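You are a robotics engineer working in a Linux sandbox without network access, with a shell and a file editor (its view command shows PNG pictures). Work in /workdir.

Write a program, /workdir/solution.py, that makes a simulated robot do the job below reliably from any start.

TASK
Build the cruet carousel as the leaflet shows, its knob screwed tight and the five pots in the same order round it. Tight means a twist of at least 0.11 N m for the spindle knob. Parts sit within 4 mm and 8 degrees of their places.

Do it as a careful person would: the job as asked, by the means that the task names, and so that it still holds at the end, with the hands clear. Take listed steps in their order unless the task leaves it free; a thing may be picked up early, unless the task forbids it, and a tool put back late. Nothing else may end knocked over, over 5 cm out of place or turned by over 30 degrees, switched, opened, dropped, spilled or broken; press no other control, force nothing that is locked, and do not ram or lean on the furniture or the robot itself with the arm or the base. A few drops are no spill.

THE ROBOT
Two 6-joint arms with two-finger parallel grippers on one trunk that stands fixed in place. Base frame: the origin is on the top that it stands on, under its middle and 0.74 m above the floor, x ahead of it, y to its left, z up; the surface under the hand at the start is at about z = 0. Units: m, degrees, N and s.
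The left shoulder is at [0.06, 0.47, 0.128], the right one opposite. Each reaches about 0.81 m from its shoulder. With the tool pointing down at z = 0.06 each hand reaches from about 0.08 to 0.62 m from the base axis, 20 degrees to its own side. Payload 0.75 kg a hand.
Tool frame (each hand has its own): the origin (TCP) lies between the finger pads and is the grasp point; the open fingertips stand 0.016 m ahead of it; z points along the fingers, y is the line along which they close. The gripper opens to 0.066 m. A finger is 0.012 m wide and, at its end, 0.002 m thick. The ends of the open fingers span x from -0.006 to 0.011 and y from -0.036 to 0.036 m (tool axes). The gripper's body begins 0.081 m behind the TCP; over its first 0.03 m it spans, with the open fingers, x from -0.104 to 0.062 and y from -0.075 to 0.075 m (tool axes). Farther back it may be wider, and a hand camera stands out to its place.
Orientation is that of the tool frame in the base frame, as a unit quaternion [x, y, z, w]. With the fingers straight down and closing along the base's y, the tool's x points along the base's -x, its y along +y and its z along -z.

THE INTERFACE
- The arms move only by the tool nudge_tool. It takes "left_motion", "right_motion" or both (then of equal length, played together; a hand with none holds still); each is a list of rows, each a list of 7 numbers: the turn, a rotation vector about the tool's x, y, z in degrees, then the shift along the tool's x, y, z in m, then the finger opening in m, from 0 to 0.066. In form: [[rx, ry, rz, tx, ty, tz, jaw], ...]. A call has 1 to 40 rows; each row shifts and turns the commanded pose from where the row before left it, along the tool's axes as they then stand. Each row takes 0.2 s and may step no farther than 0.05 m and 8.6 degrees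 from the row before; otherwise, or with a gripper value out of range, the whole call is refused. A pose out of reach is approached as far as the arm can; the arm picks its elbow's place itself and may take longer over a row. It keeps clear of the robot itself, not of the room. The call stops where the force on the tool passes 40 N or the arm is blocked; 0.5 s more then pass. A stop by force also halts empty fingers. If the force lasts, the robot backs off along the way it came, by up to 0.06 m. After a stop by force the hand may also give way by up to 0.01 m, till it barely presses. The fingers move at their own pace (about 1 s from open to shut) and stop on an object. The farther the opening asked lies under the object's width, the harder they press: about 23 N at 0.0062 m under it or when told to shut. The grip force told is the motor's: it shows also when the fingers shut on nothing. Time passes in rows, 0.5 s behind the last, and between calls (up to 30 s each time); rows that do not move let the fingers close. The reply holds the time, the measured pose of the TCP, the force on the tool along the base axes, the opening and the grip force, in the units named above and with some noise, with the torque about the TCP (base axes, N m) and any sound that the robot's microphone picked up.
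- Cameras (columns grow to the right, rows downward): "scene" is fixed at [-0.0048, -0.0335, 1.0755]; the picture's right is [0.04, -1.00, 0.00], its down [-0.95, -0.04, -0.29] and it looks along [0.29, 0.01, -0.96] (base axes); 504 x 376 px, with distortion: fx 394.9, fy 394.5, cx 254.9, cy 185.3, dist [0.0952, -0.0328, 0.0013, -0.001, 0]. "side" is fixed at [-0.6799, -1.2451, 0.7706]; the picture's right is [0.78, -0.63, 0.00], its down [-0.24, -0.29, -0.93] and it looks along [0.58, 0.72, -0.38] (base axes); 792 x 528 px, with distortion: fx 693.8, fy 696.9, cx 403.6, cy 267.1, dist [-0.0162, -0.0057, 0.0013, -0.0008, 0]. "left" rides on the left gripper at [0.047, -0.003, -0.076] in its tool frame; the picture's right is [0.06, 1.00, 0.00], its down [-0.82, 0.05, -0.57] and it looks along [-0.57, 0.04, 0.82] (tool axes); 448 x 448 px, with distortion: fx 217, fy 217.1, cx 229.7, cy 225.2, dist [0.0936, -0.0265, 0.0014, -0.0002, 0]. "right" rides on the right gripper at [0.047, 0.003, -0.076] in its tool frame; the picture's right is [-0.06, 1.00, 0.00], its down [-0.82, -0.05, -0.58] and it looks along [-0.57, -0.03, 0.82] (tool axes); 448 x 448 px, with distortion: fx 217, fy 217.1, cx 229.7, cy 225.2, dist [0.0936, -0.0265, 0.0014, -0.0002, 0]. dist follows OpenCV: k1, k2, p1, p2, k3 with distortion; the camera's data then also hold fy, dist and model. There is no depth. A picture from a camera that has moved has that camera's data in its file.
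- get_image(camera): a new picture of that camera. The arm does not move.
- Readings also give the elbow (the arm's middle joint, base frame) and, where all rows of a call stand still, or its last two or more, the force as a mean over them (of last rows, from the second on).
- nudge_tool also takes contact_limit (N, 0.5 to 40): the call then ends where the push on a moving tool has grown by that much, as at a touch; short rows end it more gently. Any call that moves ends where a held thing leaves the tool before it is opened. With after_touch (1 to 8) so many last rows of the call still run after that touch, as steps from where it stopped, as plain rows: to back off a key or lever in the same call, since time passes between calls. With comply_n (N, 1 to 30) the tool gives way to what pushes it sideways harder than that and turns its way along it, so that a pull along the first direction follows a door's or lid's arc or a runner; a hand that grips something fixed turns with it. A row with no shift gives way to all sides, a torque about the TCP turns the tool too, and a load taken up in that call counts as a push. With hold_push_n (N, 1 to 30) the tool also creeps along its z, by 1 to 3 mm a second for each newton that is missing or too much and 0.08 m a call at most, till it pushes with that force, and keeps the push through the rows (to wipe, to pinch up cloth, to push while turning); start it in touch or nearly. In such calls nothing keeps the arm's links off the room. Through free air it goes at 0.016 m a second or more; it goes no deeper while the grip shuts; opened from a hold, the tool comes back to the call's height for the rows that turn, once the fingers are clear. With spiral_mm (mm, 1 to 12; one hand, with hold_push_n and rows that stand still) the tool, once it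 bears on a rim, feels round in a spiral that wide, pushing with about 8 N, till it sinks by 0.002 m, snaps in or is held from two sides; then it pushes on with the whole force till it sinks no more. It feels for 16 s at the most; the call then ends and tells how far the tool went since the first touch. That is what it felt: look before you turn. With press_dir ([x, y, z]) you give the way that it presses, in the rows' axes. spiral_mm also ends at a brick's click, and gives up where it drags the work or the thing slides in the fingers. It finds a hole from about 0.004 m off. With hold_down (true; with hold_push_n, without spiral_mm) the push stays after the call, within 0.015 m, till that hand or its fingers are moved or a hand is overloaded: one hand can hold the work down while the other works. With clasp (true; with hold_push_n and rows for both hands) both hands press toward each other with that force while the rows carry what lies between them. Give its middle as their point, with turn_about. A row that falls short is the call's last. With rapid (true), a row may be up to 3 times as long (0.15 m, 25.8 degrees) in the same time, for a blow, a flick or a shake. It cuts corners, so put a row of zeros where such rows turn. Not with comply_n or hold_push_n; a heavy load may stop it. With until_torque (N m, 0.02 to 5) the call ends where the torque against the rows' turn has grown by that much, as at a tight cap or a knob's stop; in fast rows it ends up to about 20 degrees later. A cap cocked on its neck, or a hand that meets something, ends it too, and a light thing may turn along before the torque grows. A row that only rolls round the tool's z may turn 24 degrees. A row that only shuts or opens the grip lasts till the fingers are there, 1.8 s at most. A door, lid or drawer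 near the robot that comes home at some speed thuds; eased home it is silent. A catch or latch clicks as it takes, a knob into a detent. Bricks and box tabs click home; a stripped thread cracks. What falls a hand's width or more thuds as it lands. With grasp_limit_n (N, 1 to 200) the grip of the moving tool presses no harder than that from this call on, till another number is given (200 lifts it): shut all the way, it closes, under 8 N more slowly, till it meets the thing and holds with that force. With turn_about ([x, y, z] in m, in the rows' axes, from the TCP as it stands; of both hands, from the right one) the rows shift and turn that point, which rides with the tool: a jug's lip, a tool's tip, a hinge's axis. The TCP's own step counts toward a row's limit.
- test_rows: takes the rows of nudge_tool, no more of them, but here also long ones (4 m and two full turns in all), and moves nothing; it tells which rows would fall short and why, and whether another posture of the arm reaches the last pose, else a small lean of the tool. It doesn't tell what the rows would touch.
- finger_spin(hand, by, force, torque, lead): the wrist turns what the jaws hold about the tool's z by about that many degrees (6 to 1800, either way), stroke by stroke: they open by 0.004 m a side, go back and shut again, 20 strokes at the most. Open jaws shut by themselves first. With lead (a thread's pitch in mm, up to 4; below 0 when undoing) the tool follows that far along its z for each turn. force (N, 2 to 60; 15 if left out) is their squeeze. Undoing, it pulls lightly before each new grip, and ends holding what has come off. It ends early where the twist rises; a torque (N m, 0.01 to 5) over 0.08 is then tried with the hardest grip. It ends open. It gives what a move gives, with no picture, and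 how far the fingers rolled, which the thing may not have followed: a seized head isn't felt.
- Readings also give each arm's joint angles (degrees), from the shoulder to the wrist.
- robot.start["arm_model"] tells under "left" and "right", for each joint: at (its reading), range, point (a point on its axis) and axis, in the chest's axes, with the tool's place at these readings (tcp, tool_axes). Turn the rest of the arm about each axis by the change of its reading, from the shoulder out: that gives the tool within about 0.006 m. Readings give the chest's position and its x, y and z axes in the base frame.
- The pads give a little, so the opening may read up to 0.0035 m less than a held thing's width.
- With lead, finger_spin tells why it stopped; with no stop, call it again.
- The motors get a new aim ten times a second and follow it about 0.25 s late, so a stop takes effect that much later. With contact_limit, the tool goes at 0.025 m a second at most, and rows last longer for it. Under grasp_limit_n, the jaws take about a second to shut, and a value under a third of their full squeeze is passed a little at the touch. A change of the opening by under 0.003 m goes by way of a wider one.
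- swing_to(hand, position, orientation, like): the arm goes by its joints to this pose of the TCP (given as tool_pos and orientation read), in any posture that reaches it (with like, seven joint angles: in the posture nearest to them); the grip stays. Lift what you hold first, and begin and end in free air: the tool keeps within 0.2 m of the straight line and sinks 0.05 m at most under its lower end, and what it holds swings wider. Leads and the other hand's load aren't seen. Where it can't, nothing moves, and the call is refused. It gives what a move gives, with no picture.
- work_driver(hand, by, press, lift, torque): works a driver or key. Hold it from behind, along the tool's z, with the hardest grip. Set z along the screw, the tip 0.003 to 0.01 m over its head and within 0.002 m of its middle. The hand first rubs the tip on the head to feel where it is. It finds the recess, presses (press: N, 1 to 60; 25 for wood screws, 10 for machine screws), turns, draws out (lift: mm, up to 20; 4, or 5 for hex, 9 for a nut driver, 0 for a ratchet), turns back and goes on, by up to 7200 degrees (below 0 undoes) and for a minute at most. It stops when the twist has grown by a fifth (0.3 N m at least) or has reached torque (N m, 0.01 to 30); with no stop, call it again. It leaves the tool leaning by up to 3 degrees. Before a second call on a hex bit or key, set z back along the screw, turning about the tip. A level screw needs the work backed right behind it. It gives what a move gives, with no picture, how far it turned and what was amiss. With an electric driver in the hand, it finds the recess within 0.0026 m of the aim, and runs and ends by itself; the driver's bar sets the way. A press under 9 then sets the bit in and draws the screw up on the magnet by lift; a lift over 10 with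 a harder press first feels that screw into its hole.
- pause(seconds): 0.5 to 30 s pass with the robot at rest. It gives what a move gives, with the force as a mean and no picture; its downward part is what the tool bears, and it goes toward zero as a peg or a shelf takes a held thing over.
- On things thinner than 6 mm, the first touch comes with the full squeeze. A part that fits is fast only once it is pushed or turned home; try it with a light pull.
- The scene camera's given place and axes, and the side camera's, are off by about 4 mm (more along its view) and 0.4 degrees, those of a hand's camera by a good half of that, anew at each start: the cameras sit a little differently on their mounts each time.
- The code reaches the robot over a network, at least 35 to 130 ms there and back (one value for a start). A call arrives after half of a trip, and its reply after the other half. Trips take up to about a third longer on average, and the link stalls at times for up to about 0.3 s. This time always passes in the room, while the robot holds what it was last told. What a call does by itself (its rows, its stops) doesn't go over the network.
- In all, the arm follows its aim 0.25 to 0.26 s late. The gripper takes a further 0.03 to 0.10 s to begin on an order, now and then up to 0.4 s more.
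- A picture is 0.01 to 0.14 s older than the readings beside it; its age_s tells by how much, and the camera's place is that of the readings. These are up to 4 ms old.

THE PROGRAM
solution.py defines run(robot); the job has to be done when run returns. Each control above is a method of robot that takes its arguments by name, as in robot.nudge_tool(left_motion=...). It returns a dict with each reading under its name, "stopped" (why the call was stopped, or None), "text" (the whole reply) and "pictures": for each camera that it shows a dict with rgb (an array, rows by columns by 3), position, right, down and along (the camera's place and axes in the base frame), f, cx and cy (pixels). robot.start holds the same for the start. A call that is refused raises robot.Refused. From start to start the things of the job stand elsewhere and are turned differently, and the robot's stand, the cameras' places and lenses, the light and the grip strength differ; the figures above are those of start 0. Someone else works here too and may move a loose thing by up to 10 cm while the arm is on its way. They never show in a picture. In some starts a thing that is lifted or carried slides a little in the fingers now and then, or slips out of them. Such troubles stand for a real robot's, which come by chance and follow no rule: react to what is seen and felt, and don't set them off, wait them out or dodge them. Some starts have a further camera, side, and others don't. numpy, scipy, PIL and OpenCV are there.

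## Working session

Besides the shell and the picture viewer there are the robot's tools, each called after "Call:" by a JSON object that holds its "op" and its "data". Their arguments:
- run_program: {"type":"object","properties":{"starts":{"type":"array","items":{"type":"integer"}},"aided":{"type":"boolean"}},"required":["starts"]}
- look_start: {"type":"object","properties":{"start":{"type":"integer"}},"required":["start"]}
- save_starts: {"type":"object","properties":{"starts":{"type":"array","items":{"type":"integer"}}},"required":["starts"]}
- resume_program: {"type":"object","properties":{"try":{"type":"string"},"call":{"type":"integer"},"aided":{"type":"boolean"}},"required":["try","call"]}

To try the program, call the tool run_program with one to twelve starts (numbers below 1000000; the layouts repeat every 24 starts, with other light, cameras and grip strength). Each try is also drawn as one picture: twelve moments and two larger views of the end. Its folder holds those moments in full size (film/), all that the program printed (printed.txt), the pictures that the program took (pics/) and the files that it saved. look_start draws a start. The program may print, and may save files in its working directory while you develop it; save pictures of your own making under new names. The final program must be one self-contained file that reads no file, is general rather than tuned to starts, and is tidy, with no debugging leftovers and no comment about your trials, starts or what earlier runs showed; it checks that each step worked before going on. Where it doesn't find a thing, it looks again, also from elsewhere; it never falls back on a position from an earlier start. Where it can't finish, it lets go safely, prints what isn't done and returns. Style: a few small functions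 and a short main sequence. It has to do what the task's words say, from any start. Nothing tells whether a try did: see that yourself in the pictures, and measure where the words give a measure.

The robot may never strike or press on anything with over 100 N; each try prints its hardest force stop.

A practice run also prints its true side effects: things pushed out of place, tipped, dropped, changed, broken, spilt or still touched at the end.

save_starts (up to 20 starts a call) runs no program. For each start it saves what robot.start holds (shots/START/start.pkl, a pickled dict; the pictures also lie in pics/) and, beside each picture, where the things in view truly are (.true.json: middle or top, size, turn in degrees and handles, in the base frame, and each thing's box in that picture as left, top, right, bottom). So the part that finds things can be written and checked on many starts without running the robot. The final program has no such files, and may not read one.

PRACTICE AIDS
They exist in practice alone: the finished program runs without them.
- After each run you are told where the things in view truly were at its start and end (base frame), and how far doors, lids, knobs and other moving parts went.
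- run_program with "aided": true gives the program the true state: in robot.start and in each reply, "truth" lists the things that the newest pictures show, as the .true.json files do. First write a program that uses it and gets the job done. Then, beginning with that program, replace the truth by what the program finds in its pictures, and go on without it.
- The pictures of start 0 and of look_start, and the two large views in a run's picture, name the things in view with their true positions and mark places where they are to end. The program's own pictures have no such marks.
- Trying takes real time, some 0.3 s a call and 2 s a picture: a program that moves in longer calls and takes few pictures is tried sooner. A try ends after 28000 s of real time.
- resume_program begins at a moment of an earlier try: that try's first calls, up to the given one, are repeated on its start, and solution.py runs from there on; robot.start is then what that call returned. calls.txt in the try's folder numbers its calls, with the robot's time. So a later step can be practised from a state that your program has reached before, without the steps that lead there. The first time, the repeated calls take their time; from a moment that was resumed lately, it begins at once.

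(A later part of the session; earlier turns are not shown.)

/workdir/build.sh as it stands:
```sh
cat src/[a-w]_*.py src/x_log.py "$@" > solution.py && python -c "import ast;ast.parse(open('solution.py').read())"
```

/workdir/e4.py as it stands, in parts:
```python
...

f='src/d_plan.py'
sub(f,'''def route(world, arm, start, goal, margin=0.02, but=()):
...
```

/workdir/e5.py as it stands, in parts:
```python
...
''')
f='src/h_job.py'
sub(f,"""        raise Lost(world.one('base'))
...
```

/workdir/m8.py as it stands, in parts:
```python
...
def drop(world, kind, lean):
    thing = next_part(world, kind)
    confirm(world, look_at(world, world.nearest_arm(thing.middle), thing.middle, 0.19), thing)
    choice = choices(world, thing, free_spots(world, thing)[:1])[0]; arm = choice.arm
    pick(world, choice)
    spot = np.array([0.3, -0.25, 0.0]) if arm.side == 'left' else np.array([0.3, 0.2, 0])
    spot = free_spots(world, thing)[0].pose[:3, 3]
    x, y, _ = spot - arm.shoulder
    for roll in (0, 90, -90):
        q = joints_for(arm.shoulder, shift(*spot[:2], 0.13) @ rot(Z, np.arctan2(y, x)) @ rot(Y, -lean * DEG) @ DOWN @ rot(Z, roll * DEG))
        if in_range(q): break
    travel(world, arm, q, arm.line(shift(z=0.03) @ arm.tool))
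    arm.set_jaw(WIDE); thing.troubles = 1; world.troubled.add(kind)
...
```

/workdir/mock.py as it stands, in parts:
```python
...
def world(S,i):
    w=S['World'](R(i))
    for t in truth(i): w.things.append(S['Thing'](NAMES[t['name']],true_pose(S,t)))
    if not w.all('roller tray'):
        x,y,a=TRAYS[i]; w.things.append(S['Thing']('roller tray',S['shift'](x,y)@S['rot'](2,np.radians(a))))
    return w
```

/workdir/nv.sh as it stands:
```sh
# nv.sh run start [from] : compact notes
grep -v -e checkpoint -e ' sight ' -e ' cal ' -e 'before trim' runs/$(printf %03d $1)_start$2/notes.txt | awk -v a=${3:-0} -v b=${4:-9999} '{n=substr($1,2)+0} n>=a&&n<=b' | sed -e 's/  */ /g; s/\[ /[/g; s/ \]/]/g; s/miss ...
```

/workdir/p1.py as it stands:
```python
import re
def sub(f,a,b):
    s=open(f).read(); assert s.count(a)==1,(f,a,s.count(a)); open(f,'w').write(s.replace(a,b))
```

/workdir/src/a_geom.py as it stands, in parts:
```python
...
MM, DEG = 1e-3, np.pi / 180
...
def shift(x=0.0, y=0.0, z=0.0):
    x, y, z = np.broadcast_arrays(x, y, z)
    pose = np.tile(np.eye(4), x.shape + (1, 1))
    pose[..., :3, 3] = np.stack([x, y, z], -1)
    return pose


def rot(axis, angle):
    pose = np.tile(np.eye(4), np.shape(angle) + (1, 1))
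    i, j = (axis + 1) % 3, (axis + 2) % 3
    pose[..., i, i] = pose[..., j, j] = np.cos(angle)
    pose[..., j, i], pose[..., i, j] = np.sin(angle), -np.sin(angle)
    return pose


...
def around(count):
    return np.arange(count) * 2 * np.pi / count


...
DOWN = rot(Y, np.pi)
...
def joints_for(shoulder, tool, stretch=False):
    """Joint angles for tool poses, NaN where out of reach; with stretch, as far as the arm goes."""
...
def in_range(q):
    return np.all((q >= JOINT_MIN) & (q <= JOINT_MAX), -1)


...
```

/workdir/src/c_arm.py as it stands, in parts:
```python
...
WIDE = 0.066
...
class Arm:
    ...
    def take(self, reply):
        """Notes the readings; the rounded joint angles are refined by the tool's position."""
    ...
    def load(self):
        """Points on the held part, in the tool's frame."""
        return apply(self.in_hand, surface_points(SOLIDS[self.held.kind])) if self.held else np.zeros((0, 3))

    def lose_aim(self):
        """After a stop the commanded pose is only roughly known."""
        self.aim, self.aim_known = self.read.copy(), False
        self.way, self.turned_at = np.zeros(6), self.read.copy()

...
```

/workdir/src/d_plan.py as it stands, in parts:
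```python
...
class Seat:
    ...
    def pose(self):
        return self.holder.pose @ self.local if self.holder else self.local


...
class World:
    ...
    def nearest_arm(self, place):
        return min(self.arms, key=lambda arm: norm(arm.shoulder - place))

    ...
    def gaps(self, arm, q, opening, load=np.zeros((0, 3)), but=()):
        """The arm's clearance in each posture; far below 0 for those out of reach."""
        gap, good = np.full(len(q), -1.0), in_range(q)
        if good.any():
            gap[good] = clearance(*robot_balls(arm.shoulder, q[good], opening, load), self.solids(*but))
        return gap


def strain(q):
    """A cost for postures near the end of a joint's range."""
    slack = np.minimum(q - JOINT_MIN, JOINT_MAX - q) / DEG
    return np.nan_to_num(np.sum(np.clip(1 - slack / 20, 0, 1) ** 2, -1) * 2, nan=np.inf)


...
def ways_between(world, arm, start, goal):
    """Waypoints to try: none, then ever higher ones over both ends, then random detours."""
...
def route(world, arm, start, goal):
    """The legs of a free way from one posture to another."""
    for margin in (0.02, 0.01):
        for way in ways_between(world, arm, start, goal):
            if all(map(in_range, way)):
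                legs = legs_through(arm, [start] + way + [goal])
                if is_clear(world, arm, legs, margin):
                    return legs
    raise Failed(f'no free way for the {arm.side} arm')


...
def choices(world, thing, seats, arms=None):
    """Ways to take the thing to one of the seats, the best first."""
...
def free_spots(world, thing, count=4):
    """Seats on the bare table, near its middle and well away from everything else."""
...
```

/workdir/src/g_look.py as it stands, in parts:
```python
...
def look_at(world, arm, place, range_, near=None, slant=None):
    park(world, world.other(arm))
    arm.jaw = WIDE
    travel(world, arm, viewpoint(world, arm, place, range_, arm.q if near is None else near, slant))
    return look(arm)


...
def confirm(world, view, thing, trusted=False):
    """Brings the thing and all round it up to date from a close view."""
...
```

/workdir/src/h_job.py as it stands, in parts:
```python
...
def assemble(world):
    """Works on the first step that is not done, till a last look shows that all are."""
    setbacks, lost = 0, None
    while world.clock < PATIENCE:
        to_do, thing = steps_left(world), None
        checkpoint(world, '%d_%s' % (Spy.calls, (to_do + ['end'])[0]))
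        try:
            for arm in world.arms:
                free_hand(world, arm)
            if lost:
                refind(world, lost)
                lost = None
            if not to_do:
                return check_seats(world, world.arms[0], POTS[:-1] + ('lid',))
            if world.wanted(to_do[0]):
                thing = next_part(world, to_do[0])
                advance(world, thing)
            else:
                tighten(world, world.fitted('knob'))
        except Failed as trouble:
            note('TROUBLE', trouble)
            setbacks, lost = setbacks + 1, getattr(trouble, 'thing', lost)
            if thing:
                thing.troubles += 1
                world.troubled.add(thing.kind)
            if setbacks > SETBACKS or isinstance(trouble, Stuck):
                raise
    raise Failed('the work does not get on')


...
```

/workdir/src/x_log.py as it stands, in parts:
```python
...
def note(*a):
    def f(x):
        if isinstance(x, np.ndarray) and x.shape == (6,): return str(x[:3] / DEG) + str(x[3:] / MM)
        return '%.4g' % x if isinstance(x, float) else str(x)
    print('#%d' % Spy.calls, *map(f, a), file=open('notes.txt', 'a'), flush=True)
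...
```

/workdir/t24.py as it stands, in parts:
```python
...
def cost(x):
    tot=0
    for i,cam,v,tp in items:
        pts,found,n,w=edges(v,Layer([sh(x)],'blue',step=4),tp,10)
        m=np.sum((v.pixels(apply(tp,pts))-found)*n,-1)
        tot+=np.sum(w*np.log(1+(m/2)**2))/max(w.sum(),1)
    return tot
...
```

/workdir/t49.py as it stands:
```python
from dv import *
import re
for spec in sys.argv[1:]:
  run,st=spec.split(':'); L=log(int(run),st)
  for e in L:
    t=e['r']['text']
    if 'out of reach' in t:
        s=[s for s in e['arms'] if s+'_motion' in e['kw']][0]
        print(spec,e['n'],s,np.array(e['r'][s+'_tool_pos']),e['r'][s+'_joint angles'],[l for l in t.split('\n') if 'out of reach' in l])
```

Call:
{"op": "run_program", "data": {"starts": [98], "aided": true}}

```text
start 98: the program ran to its end; ended at 399 s after 198 calls; force stops 0; side effects: none; picture: runs/028_start98/film.png
truly, at the start (base frame, m): cruet stand base middle [0.3, -0.052, 0.051], turned -90.0 degrees; roller middle [0.095, 0.266, 0.012], turned 101.0 degrees; roller middle [0.369, 0.202, 0.017], turned 94.0 degrees; roller middle [0.186, 0.273, 0.017], turned 130.0 degrees; roller middle [0.269, 0.373, 0.017], turned 84.0 degrees; roller middle [0.279, 0.131, 0.017], turned 114.0 degrees; roller middle [0.456, 0.026, 0.012], turned 158.0 degrees; cruet platter middle [0.361, -0.325, 0.028], turned -90.0 degrees; soy cruet middle [0.368, 0.302, 0.048], turned 25.0 degrees; vinegar cruet middle [0.253, 0.433, 0.043], turned 84.0 degrees; salt shaker middle [0.429, 0.187, 0.037], turned 37.0 degrees; pepper shaker middle [0.619, 0.268, 0.032], turned 166.0 degrees; chilli pot middle [0.124, -0.007, 0.023], turned 51.0 degrees; chilli pot lid middle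 [0.114, -0.189, 0.014], turned 2.0 degrees; spindle knob middle [0.11, -0.118, 0.014], turned -67.0 degrees; roller tray middle [0.321, 0.245, 0.013], turned -90.0 degrees
truly, at the end (base frame, m): cruet stand base middle [0.298, -0.055, 0.051], turned -90.0 degrees; roller middle [0.095, 0.266, 0.012], turned 101.0 degrees; roller middle [0.369, 0.202, 0.017], turned 94.0 degrees; roller middle [0.186, 0.273, 0.017], turned 130.0 degrees; roller middle [0.269, 0.373, 0.017], turned 84.0 degrees; roller middle [0.279, 0.131, 0.017], turned 114.0 degrees; roller middle [0.456, 0.026, 0.012], turned 158.0 degrees; cruet platter middle [0.361, -0.325, 0.028], turned -90.0 degrees; soy cruet middle [0.368, 0.302, 0.048], turned 25.0 degrees; vinegar cruet middle [0.253, 0.433, 0.043], turned 84.0 degrees; salt shaker middle [0.429, 0.187, 0.037], turned 37.0 degrees; pepper shaker middle [0.619, 0.268, 0.032], turned 166.0 degrees; chilli pot middle [0.124, -0.007, 0.023], turned 51.0 degrees; chilli pot lid middle [0.116, -0.19, 0.014], turned -67.0 degrees; spindle knob middle [0.298, -0.055, 0.111], turned 51.0 degrees; roller tray middle [0.321, 0.245, 0.013], turned -90.0 degrees
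                         ~~~^^^^^^^^^^^^^^^^^^^^^^^^^^^^^^
ValueError: cannot convert float NaN to integer
Traceback (most recent call last):
  File "solution.py", line 2275, in run
    try: drop(world, kind, lean); note('DROPPED', kind)
         ~~~~^^^^^^^^^^^^^^^^^^^
  File "solution.py", line 2235, in drop
    pick(world, choice)
    ~~~~^^^^^^^^^^^^^^^
  File "solution.py", line 1847, in pick
    travel(world, arm, joints_for(arm.shoulder, choice.pick @ shift(z=-BACK_OFF), stretch=True))
    ~~~~~~^^^^^^^^^^^^^^^^^^^^^^^^^^^^^^^^^^^^^^^^^^^^^^^^^^^^^^^^^^^^^^^^^^^^^^^^^^^^^^^^^^^^^^
  File "solution.py", line 703, in travel
    arm.follow(np.vstack([lead_in] + [paced(arm.shoulder, leg, stride) for leg in legs]))
    ~~~~~~~~~~^^^^^^^^^^^^^^^^^^^^^^^^^^^^^^^^^^^^^^^^^^^^^^^^^^^^^^^^^^^^^^^^^^^^^^^^^^^
  File "solution.py", line 432, in follow
    raise Failed(f"the {self.side} arm was stopped: {reply['stopped'] or 'out of reach'}")
<run_path>.Failed: the left arm was stopped: out of reach
Traceback (most recent call last):
  File "solution.py", line 2277, in run
    recover(world, kind)
    ~~~~~~~^^^^^^^^^^^^^
  File "solution.py", line 2251, in recover
    advance(world, thing)
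    ~~~~~~~^^^^^^^^^^^^^^
  File "solution.py", line 2106, in advance
    confirm(world, look_at(world, world.nearest_arm(thing.middle), thing.middle, 0.24), thing)
                   ~~~~~~~^^^^^^^^^^^^^^^^^^^^^^^^^^^^^^^^^^^^^^^^^^^^^^^^^^^^^^^^^^^^
  File "solution.py", line 1582, in look_at
    park(world, world.other(arm))
    ~~~~^^^^^^^^^^^^^^^^^^^^^^^^^
  File "solution.py", line 708, in park
    travel(world, arm, PARKED)
    ~~~~~~^^^^^^^^^^^^^^^^^^^^
  File "solution.py", line 701, in travel
    arm.restore_aim()
    ~~~~~~~~~~~~~~~^^
  File "solution.py", line 388, in restore_aim
    self.take(self.robot.swing_to(hand=self.side, position=pose[:3, 3].tolist(),
              ~~~~~~~~~~~~~~~~~~~^^^^^^^^^^^^^^^^^^^^^^^^^^^^^^^^^^^^^^^^^^^^^^^
  File "solution.py", line 2188, in call
    r = getattr(s.robot, name)(**kw); Spy.calls += 1
Refused: it found no way there; nothing moved
```

```bash
cd /workdir; grep -v "^ *[~^]*$" runs/028_start98/printed.txt | grep -v "^    " | head -30; sh nv.sh 28 98 40 | grep -v "refit\|hover err"; python t49.py 28:98 | cut -c1-330
```

```text
Traceback (most recent call last):
  File "solution.py", line 2275, in run
  File "solution.py", line 2242, in drop
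  File "solution.py", line 696, in travel
  File "solution.py", line 676, in route
  File "solution.py", line 623, in legs_through
ValueError: cannot convert float NaN to integer
Traceback (most recent call last):
  File "solution.py", line 2275, in run
  File "solution.py", line 2242, in drop
  File "solution.py", line 696, in travel
  File "solution.py", line 676, in route
  File "solution.py", line 623, in legs_through
ValueError: cannot convert float NaN to integer
Traceback (most recent call last):
  File "solution.py", line 2275, in run
  File "solution.py", line 2242, in drop
  File "solution.py", line 696, in travel
  File "solution.py", line 676, in route
  File "solution.py", line 623, in legs_through
ValueError: cannot convert float NaN to integer
Traceback (most recent call last):
  File "solution.py", line 2275, in run
  File "solution.py", line 2242, in drop
  File "solution.py", line 696, in travel
  File "solution.py", line 676, in route
  File "solution.py", line 623, in legs_through
ValueError: cannot convert float NaN to integer
Traceback (most recent call last):
  File "solution.py", line 2275, in run
#40 sweep right [0.29 -0.22 0.] 378 [] 
#42 sweep right [0.07 -0.21 0.] 330 ['chilli', 'lid', 'knob'] 
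#44 sweep right [0.53 -0.43 0.] 279 [] 
#46 sweep right [0.31 -0.45 0.] 233 [] 
#48 sweep right [0.2 -0.43 0.] 204 [] 
#50 sweep right [0.06 -0.28 0.] 184 ['lid', 'chilli', 'knob'] 
#52 sweep right [0.29 -0.02 0.02] 168 ['salt', 'lid', 'roller'] 
#54 sweep right [0.43 -0.04 0.] 161 ['roller', 'roller'] 
#56 sweep right [0.56 -0.29 0.] 149 [] 
#58 sweep right [0.57 -0.52 0.] 142 [] 
#60 sweep right [0.44 -0.54 0.] 136 [] 
#62 sweep right [0.41 -0.27 0.01] 131 [] 
#64 sweep right [0.28 -0.12 0.02] 128 ['chilli', 'roller'] 
#67 sweep left [0.2 0.28 0.] 108 ['salt', 'roller', 'roller', 'roller', 'roller', 'roller'] 
#69 sweep left [0.08 0.33 0.] 71 ['chilli', 'vinegar', 'roller', 'roller', 'roller'] 
#74 pick change [0.05 0.01 -1.42][0.86 -0.23 -0.06]
#76 pick error [0.02 0.05 -0.18][0.09 -0.13 0.5]
#77 width 0.0284
#80 held knob 0.5889 [-0.14 1.6 0.][0.03 -0.88 0.26]
#82 put error [0.26 -0.12 0.08][0.72 0.36 -0.02]
#84 state knob [95.86 -124.13 6.87] tilt 0.3798 [([0.11, -0.119, 0.014], 0)]
#86 state knob [95.02 -124.9 6.94] tilt 0.06391 [([0.11, -0.119, 0.014], 0)]
#86 choice knob right 0.5601 0.03 0.06391 True
#88 pick change [0.01 -0.02 0.89][-0.07 -0.08 -0.6]
#90 pick error [0.19 -0.05 0.05][-0.68 0.66 0.14]
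#91 width 0.0286
#93 held knob 0.6381 [0.92 2.14 -0.][-0.62 -1.17 -0.53]
#97 put error [-0.09 -0.25 -0.17][0.46 0.09 0.35]
#101 RECOVERED knob [([0.3, -0.052, 0.111], 0)]
#105 pick change [-0.09 0.07 4.47][0.53 0.81 0.13]
#107 pick error [-0.08 -0.07 -0.24][0.89 0. 0.2]
#108 width 0.0144
#111 held lid 0.6756 [0.1 -1.68 -0.][-0.35 -1.1 0.31]
#115 put error [0.37 -0.08 0.23][-0.61 0.37 0.06]
#117 state lid [100.17 -194.65 6.08] tilt 0.2985 [([0.113, -0.19, 0.014], 0)]
#119 state lid [99.92 -195.15 5.96] tilt 0.04309 [([0.113, -0.19, 0.014], 0)]
#119 choice lid right -0.4695 0.015 0.04309 True
#121 pick change [-0.13 0.01 -0.77][-0.21 -1.06 0.15]
#123 pick error [0.08 0.16 -0.47][0.48 -0.26 0.35]
#124 width 0.0139
#126 held lid 0.6415 [-0.26 -2.19 -0.01][-1.61 -0.78 0.96]
#128 put error [0.44 -0.09 -0.11][0.43 -0.04 -0.26]
#132 RECOVERED lid [([0.116, -0.191, 0.014], 0)]
#136 pick change [0.12 -0.06 7.42][-1.62 -1.23 -0.19]
#138 pick error [-0.07 0.2 0.25][0.17 0.89 -1.8]
#139 width 0.0268
#142 held knob 0.5928 [1.13 1.48 0.02][0.23 -0.5 0.21]
#144 put error [0.24 0.03 0.04][1.27 0.41 -0.5]
#146 state knob [71.26 -99.52 6.5] tilt 0.2422 [([0.087, -0.094, 0.014], 0)]
#148 state knob [71.35 -100.39 6.96] tilt 0.06307 [([0.087, -0.094, 0.014], 0)]
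#148 choice knob right 0.5786 0.03 0.06307 True
#150 pick change [-0. -0.04 6.63][-0.4 0.05 -0.61]
#152 pick error [0.13 0.03 0.27][-0.11 0.57 0.65]
#153 width 0.0283
#155 held knob 0.5965 [0.36 2.03 -0.01][0.01 -0.69 0.18]
#157 put error [0.01 -0.04 0.14][0.63 0.25 -0.33]
#161 RECOVERED knob [([0.298, -0.055, 0.111], 0)]
#165 pick change [-0.08 0.03 0.87][0.83 0.93 0.04]
#167 pick error [0.06 -0.07 0.06][1.19 0.02 0.44]
#168 width 0.0144
#171 held lid 0.6916 [1.04 -1.46 -0.01][-0.19 -0.58 0.53]
#176 put error [0.51 0.01 0.21][-0.16 0.81 -0.03]
#178 state lid [102.54 -196.11 5.97] tilt 0.4587 [([0.116, -0.191, 0.014], 0)]
#180 state lid [102.61 -196.3 5.92] tilt 0.0489 [([0.116, -0.191, 0.014], 0)]
#180 choice lid right -0.4758 0.015 0.0489 True
#182 pick change [-0.05 -0.06 1.21][0.27 -0.49 0.03]
#184 pick error [-0.03 -0.01 0.08][0.03 -0.59 0.04]
#185 width 0.014
#187 held lid 0.6354 [-0.14 0.96 0.01][-0.3 -0.79 -0.25]
#189 put error [0.43 -0.08 -0.18][0.37 0.9 0.74]
#193 RECOVERED lid [([0.116, -0.19, 0.014], 0)]
#196 state chilli [107.37 -13.33 22.59] tilt 0.1595 [([0.124, -0.007, 0.023], 0)]
#197 TROUBLE the right arm was stopped: out of reach [([0.124, -0.007, 0.023], 0)]
28:98 196 left [ 0.17 -0.01  0.12] [76.3, 26.5, 0.0, 73.8, 1.7, 77.3, 26.8] ['left hand out of reach, approached as far as the arm can: row 17 (row 17: the arm would meet the other arm; short by 0.008 m and 1.0 degrees)']
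28:98 197 right [ 0.09 -0.05  0.12] [85.8, 4.5, 0.0, 107.3, -0.5, 50.6, -87.9] ['right hand out of reach, approached as far as the arm can: row 1 (row 1: the arm would meet the other arm; short by 0.032 m and 5.0 degrees)']
```

```bash
cd /workdir; cat > e1.py <<'EOF'
from p1 import sub
sub('src/c_arm.py', """            self.take(self.robot.swing_to(hand=self.side, position=pose[:3, 3].tolist(),
                                          orientation=Rotation.from_matrix(pose[:3, :3]).as_quat().tolist()))
            self.aim_known = True
""", """            try:
                self.take(self.robot.swing_to(hand=self.side, position=pose[:3, 3].tolist(),
                                              orientation=Rotation.from_matrix(pose[:3, :3]).as_quat().tolist()))
                self.aim_known = True
            except self.robot.Refused:      # too near the robot itself; the next move will try again
                self.lose_aim()
""")
sub('src/d_plan.py', """    for margin in (0.02, 0.01):
        for way in ways_between(world, arm, start, goal):
""", """    for margin in (0.02, 0.01) if in_range(goal) else ():
        for way in ways_between(world, arm, start, goal):
""")
sub('src/h_job.py', "        except Failed as trouble:\n", "        except (Failed, world.robot.Refused) as trouble:\n")
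sub('m8.py', """    x, y, _ = spot - arm.shoulder
    for roll in (0, 90, -90):
        q = joints_for(arm.shoulder, shift(*spot[:2], 0.13) @ rot(Z, np.arctan2(y, x)) @ rot(Y, -lean * DEG) @ DOWN @ rot(Z, roll * DEG))
        if in_range(q): break
""", """    P = np.array([shift(*spot[:2], z) @ rot(Z, a) @ rot(Y, -lean * DEG) @ DOWN @ rot(Z, roll * DEG) for z in (0.1, 0.13, 0.16) for a in around(24) for roll in (0, 180, 90, -90)])
    Q = joints_for(arm.shoulder, P); cost = strain(Q) + 30 * P[:, Z, 3] + 100 * (world.gaps(arm, Q, WIDE, arm.load) < 0.02)
    q = Q[np.argmin(cost)]; note('drop from', P[np.argmin(cost)][:3, 3], cost.min())
""")
sub('m8.py', """    confirm(world, look_at(world, world.nearest_arm(thing.middle), thing.middle, 0.19), thing)
    choice = choices(world, thing, free_spots(world, thing)[:1])[0]; arm = choice.arm
""", """    arm = world.nearest_arm(thing.middle)
    confirm(world, look_at(world, arm, thing.middle, 0.19), thing)
    choice = choices(world, thing, free_spots(world, thing), [arm])[0]
""")
sub('m8.py', """    spot = np.array([0.3, -0.25, 0.0]) if arm.side == 'left' else np.array([0.3, 0.2, 0])
    spot = free_spots(world, thing)[0].pose[:3, 3]
""", """    spot = np.array([0.17, 0.0, 0])
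""")
EOF
python e1.py; sh build.sh m8.py; python - <<'EOF'
import json,glob
for st in range(24):
    t=json.load(open(glob.glob('/workdir/shots/%d/pics/*scene.true.json'%st)[0])); t=t['things'] if isinstance(t,dict) else t
    import numpy as np
    d=sorted((round(float(np.hypot(x['centre'][0]-0.17,x['centre'][1]))-x['size'][0]/2,3),x['name']) for x in t if 'tray' not in x['name'] and 'knob' not in x['name'] and 'lid' not in x['name'])
    print(st,d[:2],[x['centre'][:2] for x in t if 'knob' in x['name'] or 'lid' in x['name']])
EOF
```

```text
0 [(0.026, 'cruet stand base'), (0.167, 'salt shaker')] [[0.086, -0.194], [0.084, -0.061]]
1 [(0.041, 'cruet stand base'), (0.06, 'roller')] [[0.185, -0.355], [0.104, 0.01]]
2 [(0.024, 'chilli pot'), (0.04, 'cruet stand base')] [[0.114, -0.189], [0.11, -0.118]]
3 [(0.011, 'roller'), (0.05, 'roller')] [[0.177, -0.122], [0.113, -0.102]]
4 [(0.034, 'chilli pot'), (0.046, 'roller')] [[0.045, -0.208], [0.196, 0.168]]
5 [(0.03, 'roller'), (0.049, 'cruet stand base')] [[0.114, -0.127], [0.192, -0.317]]
6 [(0.021, 'cruet stand base'), (0.059, 'roller')] [[0.091, -0.265], [0.203, -0.366]]
7 [(0.065, 'roller'), (0.077, 'roller')] [[0.079, -0.217], [0.179, 0.019]]
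8 [(-0.071, 'cruet stand base'), (0.159, 'roller')] [[0.081, -0.325], [0.184, -0.273]]
9 [(-0.024, 'cruet stand base'), (0.2, 'chilli pot')] [[0.046, -0.185], [0.263, -0.113]]
10 [(0.003, 'roller'), (0.038, 'cruet stand base')] [[0.184, -0.281], [0.119, -0.123]]
11 [(0.06, 'cruet stand base'), (0.225, 'cruet platter')] [[0.134, -0.286], [0.104, -0.041]]
12 [(0.088, 'cruet stand base'), (0.155, 'chilli pot')] [[0.062, -0.226], [0.138, -0.133]]
13 [(0.077, 'roller'), (0.081, 'cruet stand base')] [[0.097, -0.135], [0.119, -0.052]]
14 [(0.035, 'roller'), (0.038, 'cruet stand base')] [[0.102, -0.296], [0.091, -0.188]]
15 [(0.038, 'roller'), (0.075, 'cruet stand base')] [[0.147, 0.014], [0.178, -0.216]]
16 [(0.03, 'chilli pot'), (0.086, 'cruet stand base')] [[0.072, -0.172], [-0.013, -0.244]]
17 [(0.049, 'roller'), (0.068, 'cruet stand base')] [[0.121, -0.128], [0.503, -0.045]]
18 [(-0.035, 'cruet stand base'), (0.185, 'chilli pot')] [[0.16, -0.302], [0.377, -0.055]]
19 [(0.009, 'roller'), (0.09, 'cruet stand base')] [[0.056, -0.234], [0.19, -0.325]]
20 [(-0.043, 'cruet stand base'), (0.225, 'cruet platter')] [[0.194, -0.368], [0.025, -0.209]]
21 [(0.03, 'cruet stand base'), (0.22, 'cruet platter')] [[0.125, -0.272], [0.277, -0.071]]
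22 [(0.048, 'cruet stand base'), (0.057, 'roller')] [[0.09, -0.298], [0.188, -0.448]]
23 [(0.013, 'cruet stand base'), (0.209, 'roller')] [[0.257, -0.238], [0.158, -0.164]]
```

```bash
cd /workdir; ls; wc -l src/*.py; cat build.sh; cat m5.py; cat m8.py
```

```text
baseviews.pkl
build.sh
cands.pkl
devarm.py
dv.py
e1.py
e2.py
e3.py
e4.py
e5.py
ev.py
full.pkl
kin.py
lop0.pkl
lop1.pkl
m1.py
m2.py
m3.py
m4.py
m5.py
m6.py
m7.py
m8.py
mock.py
nv.sh
obs.pkl
old
p1.py
pics
rect.py
runs
shots
solution.py
src
start0
t1.py
t10.py
t11.py
t12.py
t13.py
t14.py
t15.py
t16.py
t17.py
t18.py
t19.py
t2.py
t20.py
t21.py
t22.py
t23.py
t24.py
t25.py
t26.py
t27.py
t28.py
t29.py
t3.py
t30.py
t31.py
t32.py
t33.py
t34.py
t35.py
t36.py
t37.py
t38.py
t39.py
t4.py
t40.py
t41.py
t42.py
t43.py
t44.py
t45.py
t46.py
t47.py
t48.py
t49.py
t5.py
t50.py
t51.py
t52.py
t53.py
t53_0.log
t53_1.log
t54.py
t55.py
t56.py
t57.py
t58.py
t59.py
t6.py
t60.py
t61.py
t7.py
t8.py
t9.py
t_plan.py
t_plan2.py
undefined.py
util.py
v
vis0.py
wa.py
zoom.py
   139 src/a_geom.py
   169 src/b_parts.py
   184 src/c_arm.py
   388 src/d_plan.py
   374 src/e_see.py
   304 src/f_find.py
   267 src/g_look.py
   348 src/h_job.py
    57 src/x_log.py
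    53 src/y_aided.py
  2283 total
cat src/[a-w]_*.py src/x_log.py "$@" > solution.py && python -c "import ast;ast.parse(open('solution.py').read())"
RESUME = None
PROBE = True
def run(robot):
    try:
        if RESUME: world = restored(robot, RESUME)
        else:
            robot = Spy(robot); world = robot.world = World(robot)
            survey(world)
            for arm in world.arms[::-1]: learn_errors(world, arm)
            sweep(world, PAINTS, 0.32)
        try: assemble(world)
        except Failed as e: print('FAILED', e); traceback.print_exc()
        stand_clear(world)
    except Exception: traceback.print_exc()
def truth_of(world, kind):
    t = world.robot.truth; t = t['things'] if isinstance(t, dict) else t
    return [(x['centre'], x['tilt']) for x in t if NAMES.get(x['name']) == kind]
def drop(world, kind, lean):
    thing = next_part(world, kind)
    arm = world.nearest_arm(thing.middle)
    confirm(world, look_at(world, arm, thing.middle, 0.19), thing)
    choice = choices(world, thing, free_spots(world, thing), [arm])[0]
    pick(world, choice)
    spot = np.array([0.17, 0.0, 0])
    P = np.array([shift(*spot[:2], z) @ rot(Z, a) @ rot(Y, -lean * DEG) @ DOWN @ rot(Z, roll * DEG) for z in (0.1, 0.13, 0.16) for a in around(24) for roll in (0, 180, 90, -90)])
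    Q = joints_for(arm.shoulder, P); cost = strain(Q) + 30 * P[:, Z, 3] + 100 * (world.gaps(arm, Q, WIDE, arm.load) < 0.02)
    q = Q[np.argmin(cost)]; note('drop from', P[np.argmin(cost)][:3, 3], cost.min())
    travel(world, arm, q, arm.line(shift(z=0.03) @ arm.tool))
    arm.set_jaw(WIDE); thing.troubles = 1; world.troubled.add(kind)
def recover(world, kind):
    for _ in range(10):
        thing = None
        checkpoint(world, '%d_%s' % (Spy.calls, kind))
        try:
            for arm in world.arms: free_hand(world, arm)
            thing = next_part(world, kind)
            advance(world, thing)
            if thing.fitted:
                thing.seat = None; thing.troubles = 0; note('RECOVERED', kind, truth_of(world, kind)); return
            note('MOVED', kind)
        except Failed as t:
            note('TROUBLE', t, truth_of(world, kind))
            if thing: thing.troubles += 1
def seats_for(world, thing):
    if thing.kind == 'knob': return [Seat(world.one('base'), shift(z=STUD_HEIGHT * MM))]
    return [Seat(None, HOME[thing.kind])]
def check_seat(world, arm, thing): look_at(world, arm, thing.middle, 0.2)
old_next = next_move
def next_move(world, thing, seats):
    note('state', thing.kind, thing.middle / MM, 'tilt', np.arccos(thing.pose[Z, Z]) / DEG, truth_of(world, thing.kind))
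    return old_next(world, thing, seats)
HOME = {}
def run(robot):
    try:
        robot = Spy(robot); world = robot.world = World(robot)
        survey(world)
        for arm in world.arms[::-1]: learn_errors(world, arm)
        sweep(world, PAINTS, 0.32)
        HOME.update({t.kind: t.pose for t in world.things})
        for kind, lean in (('knob', 70), ('lid', 75), ('knob', 55), ('lid', 60), ('chilli', 60), ('vinegar', 60)):
            try: drop(world, kind, lean); note('DROPPED', kind)
            except Exception: traceback.print_exc()
            recover(world, kind)
        stand_clear(world)
    except Exception: traceback.print_exc()
```

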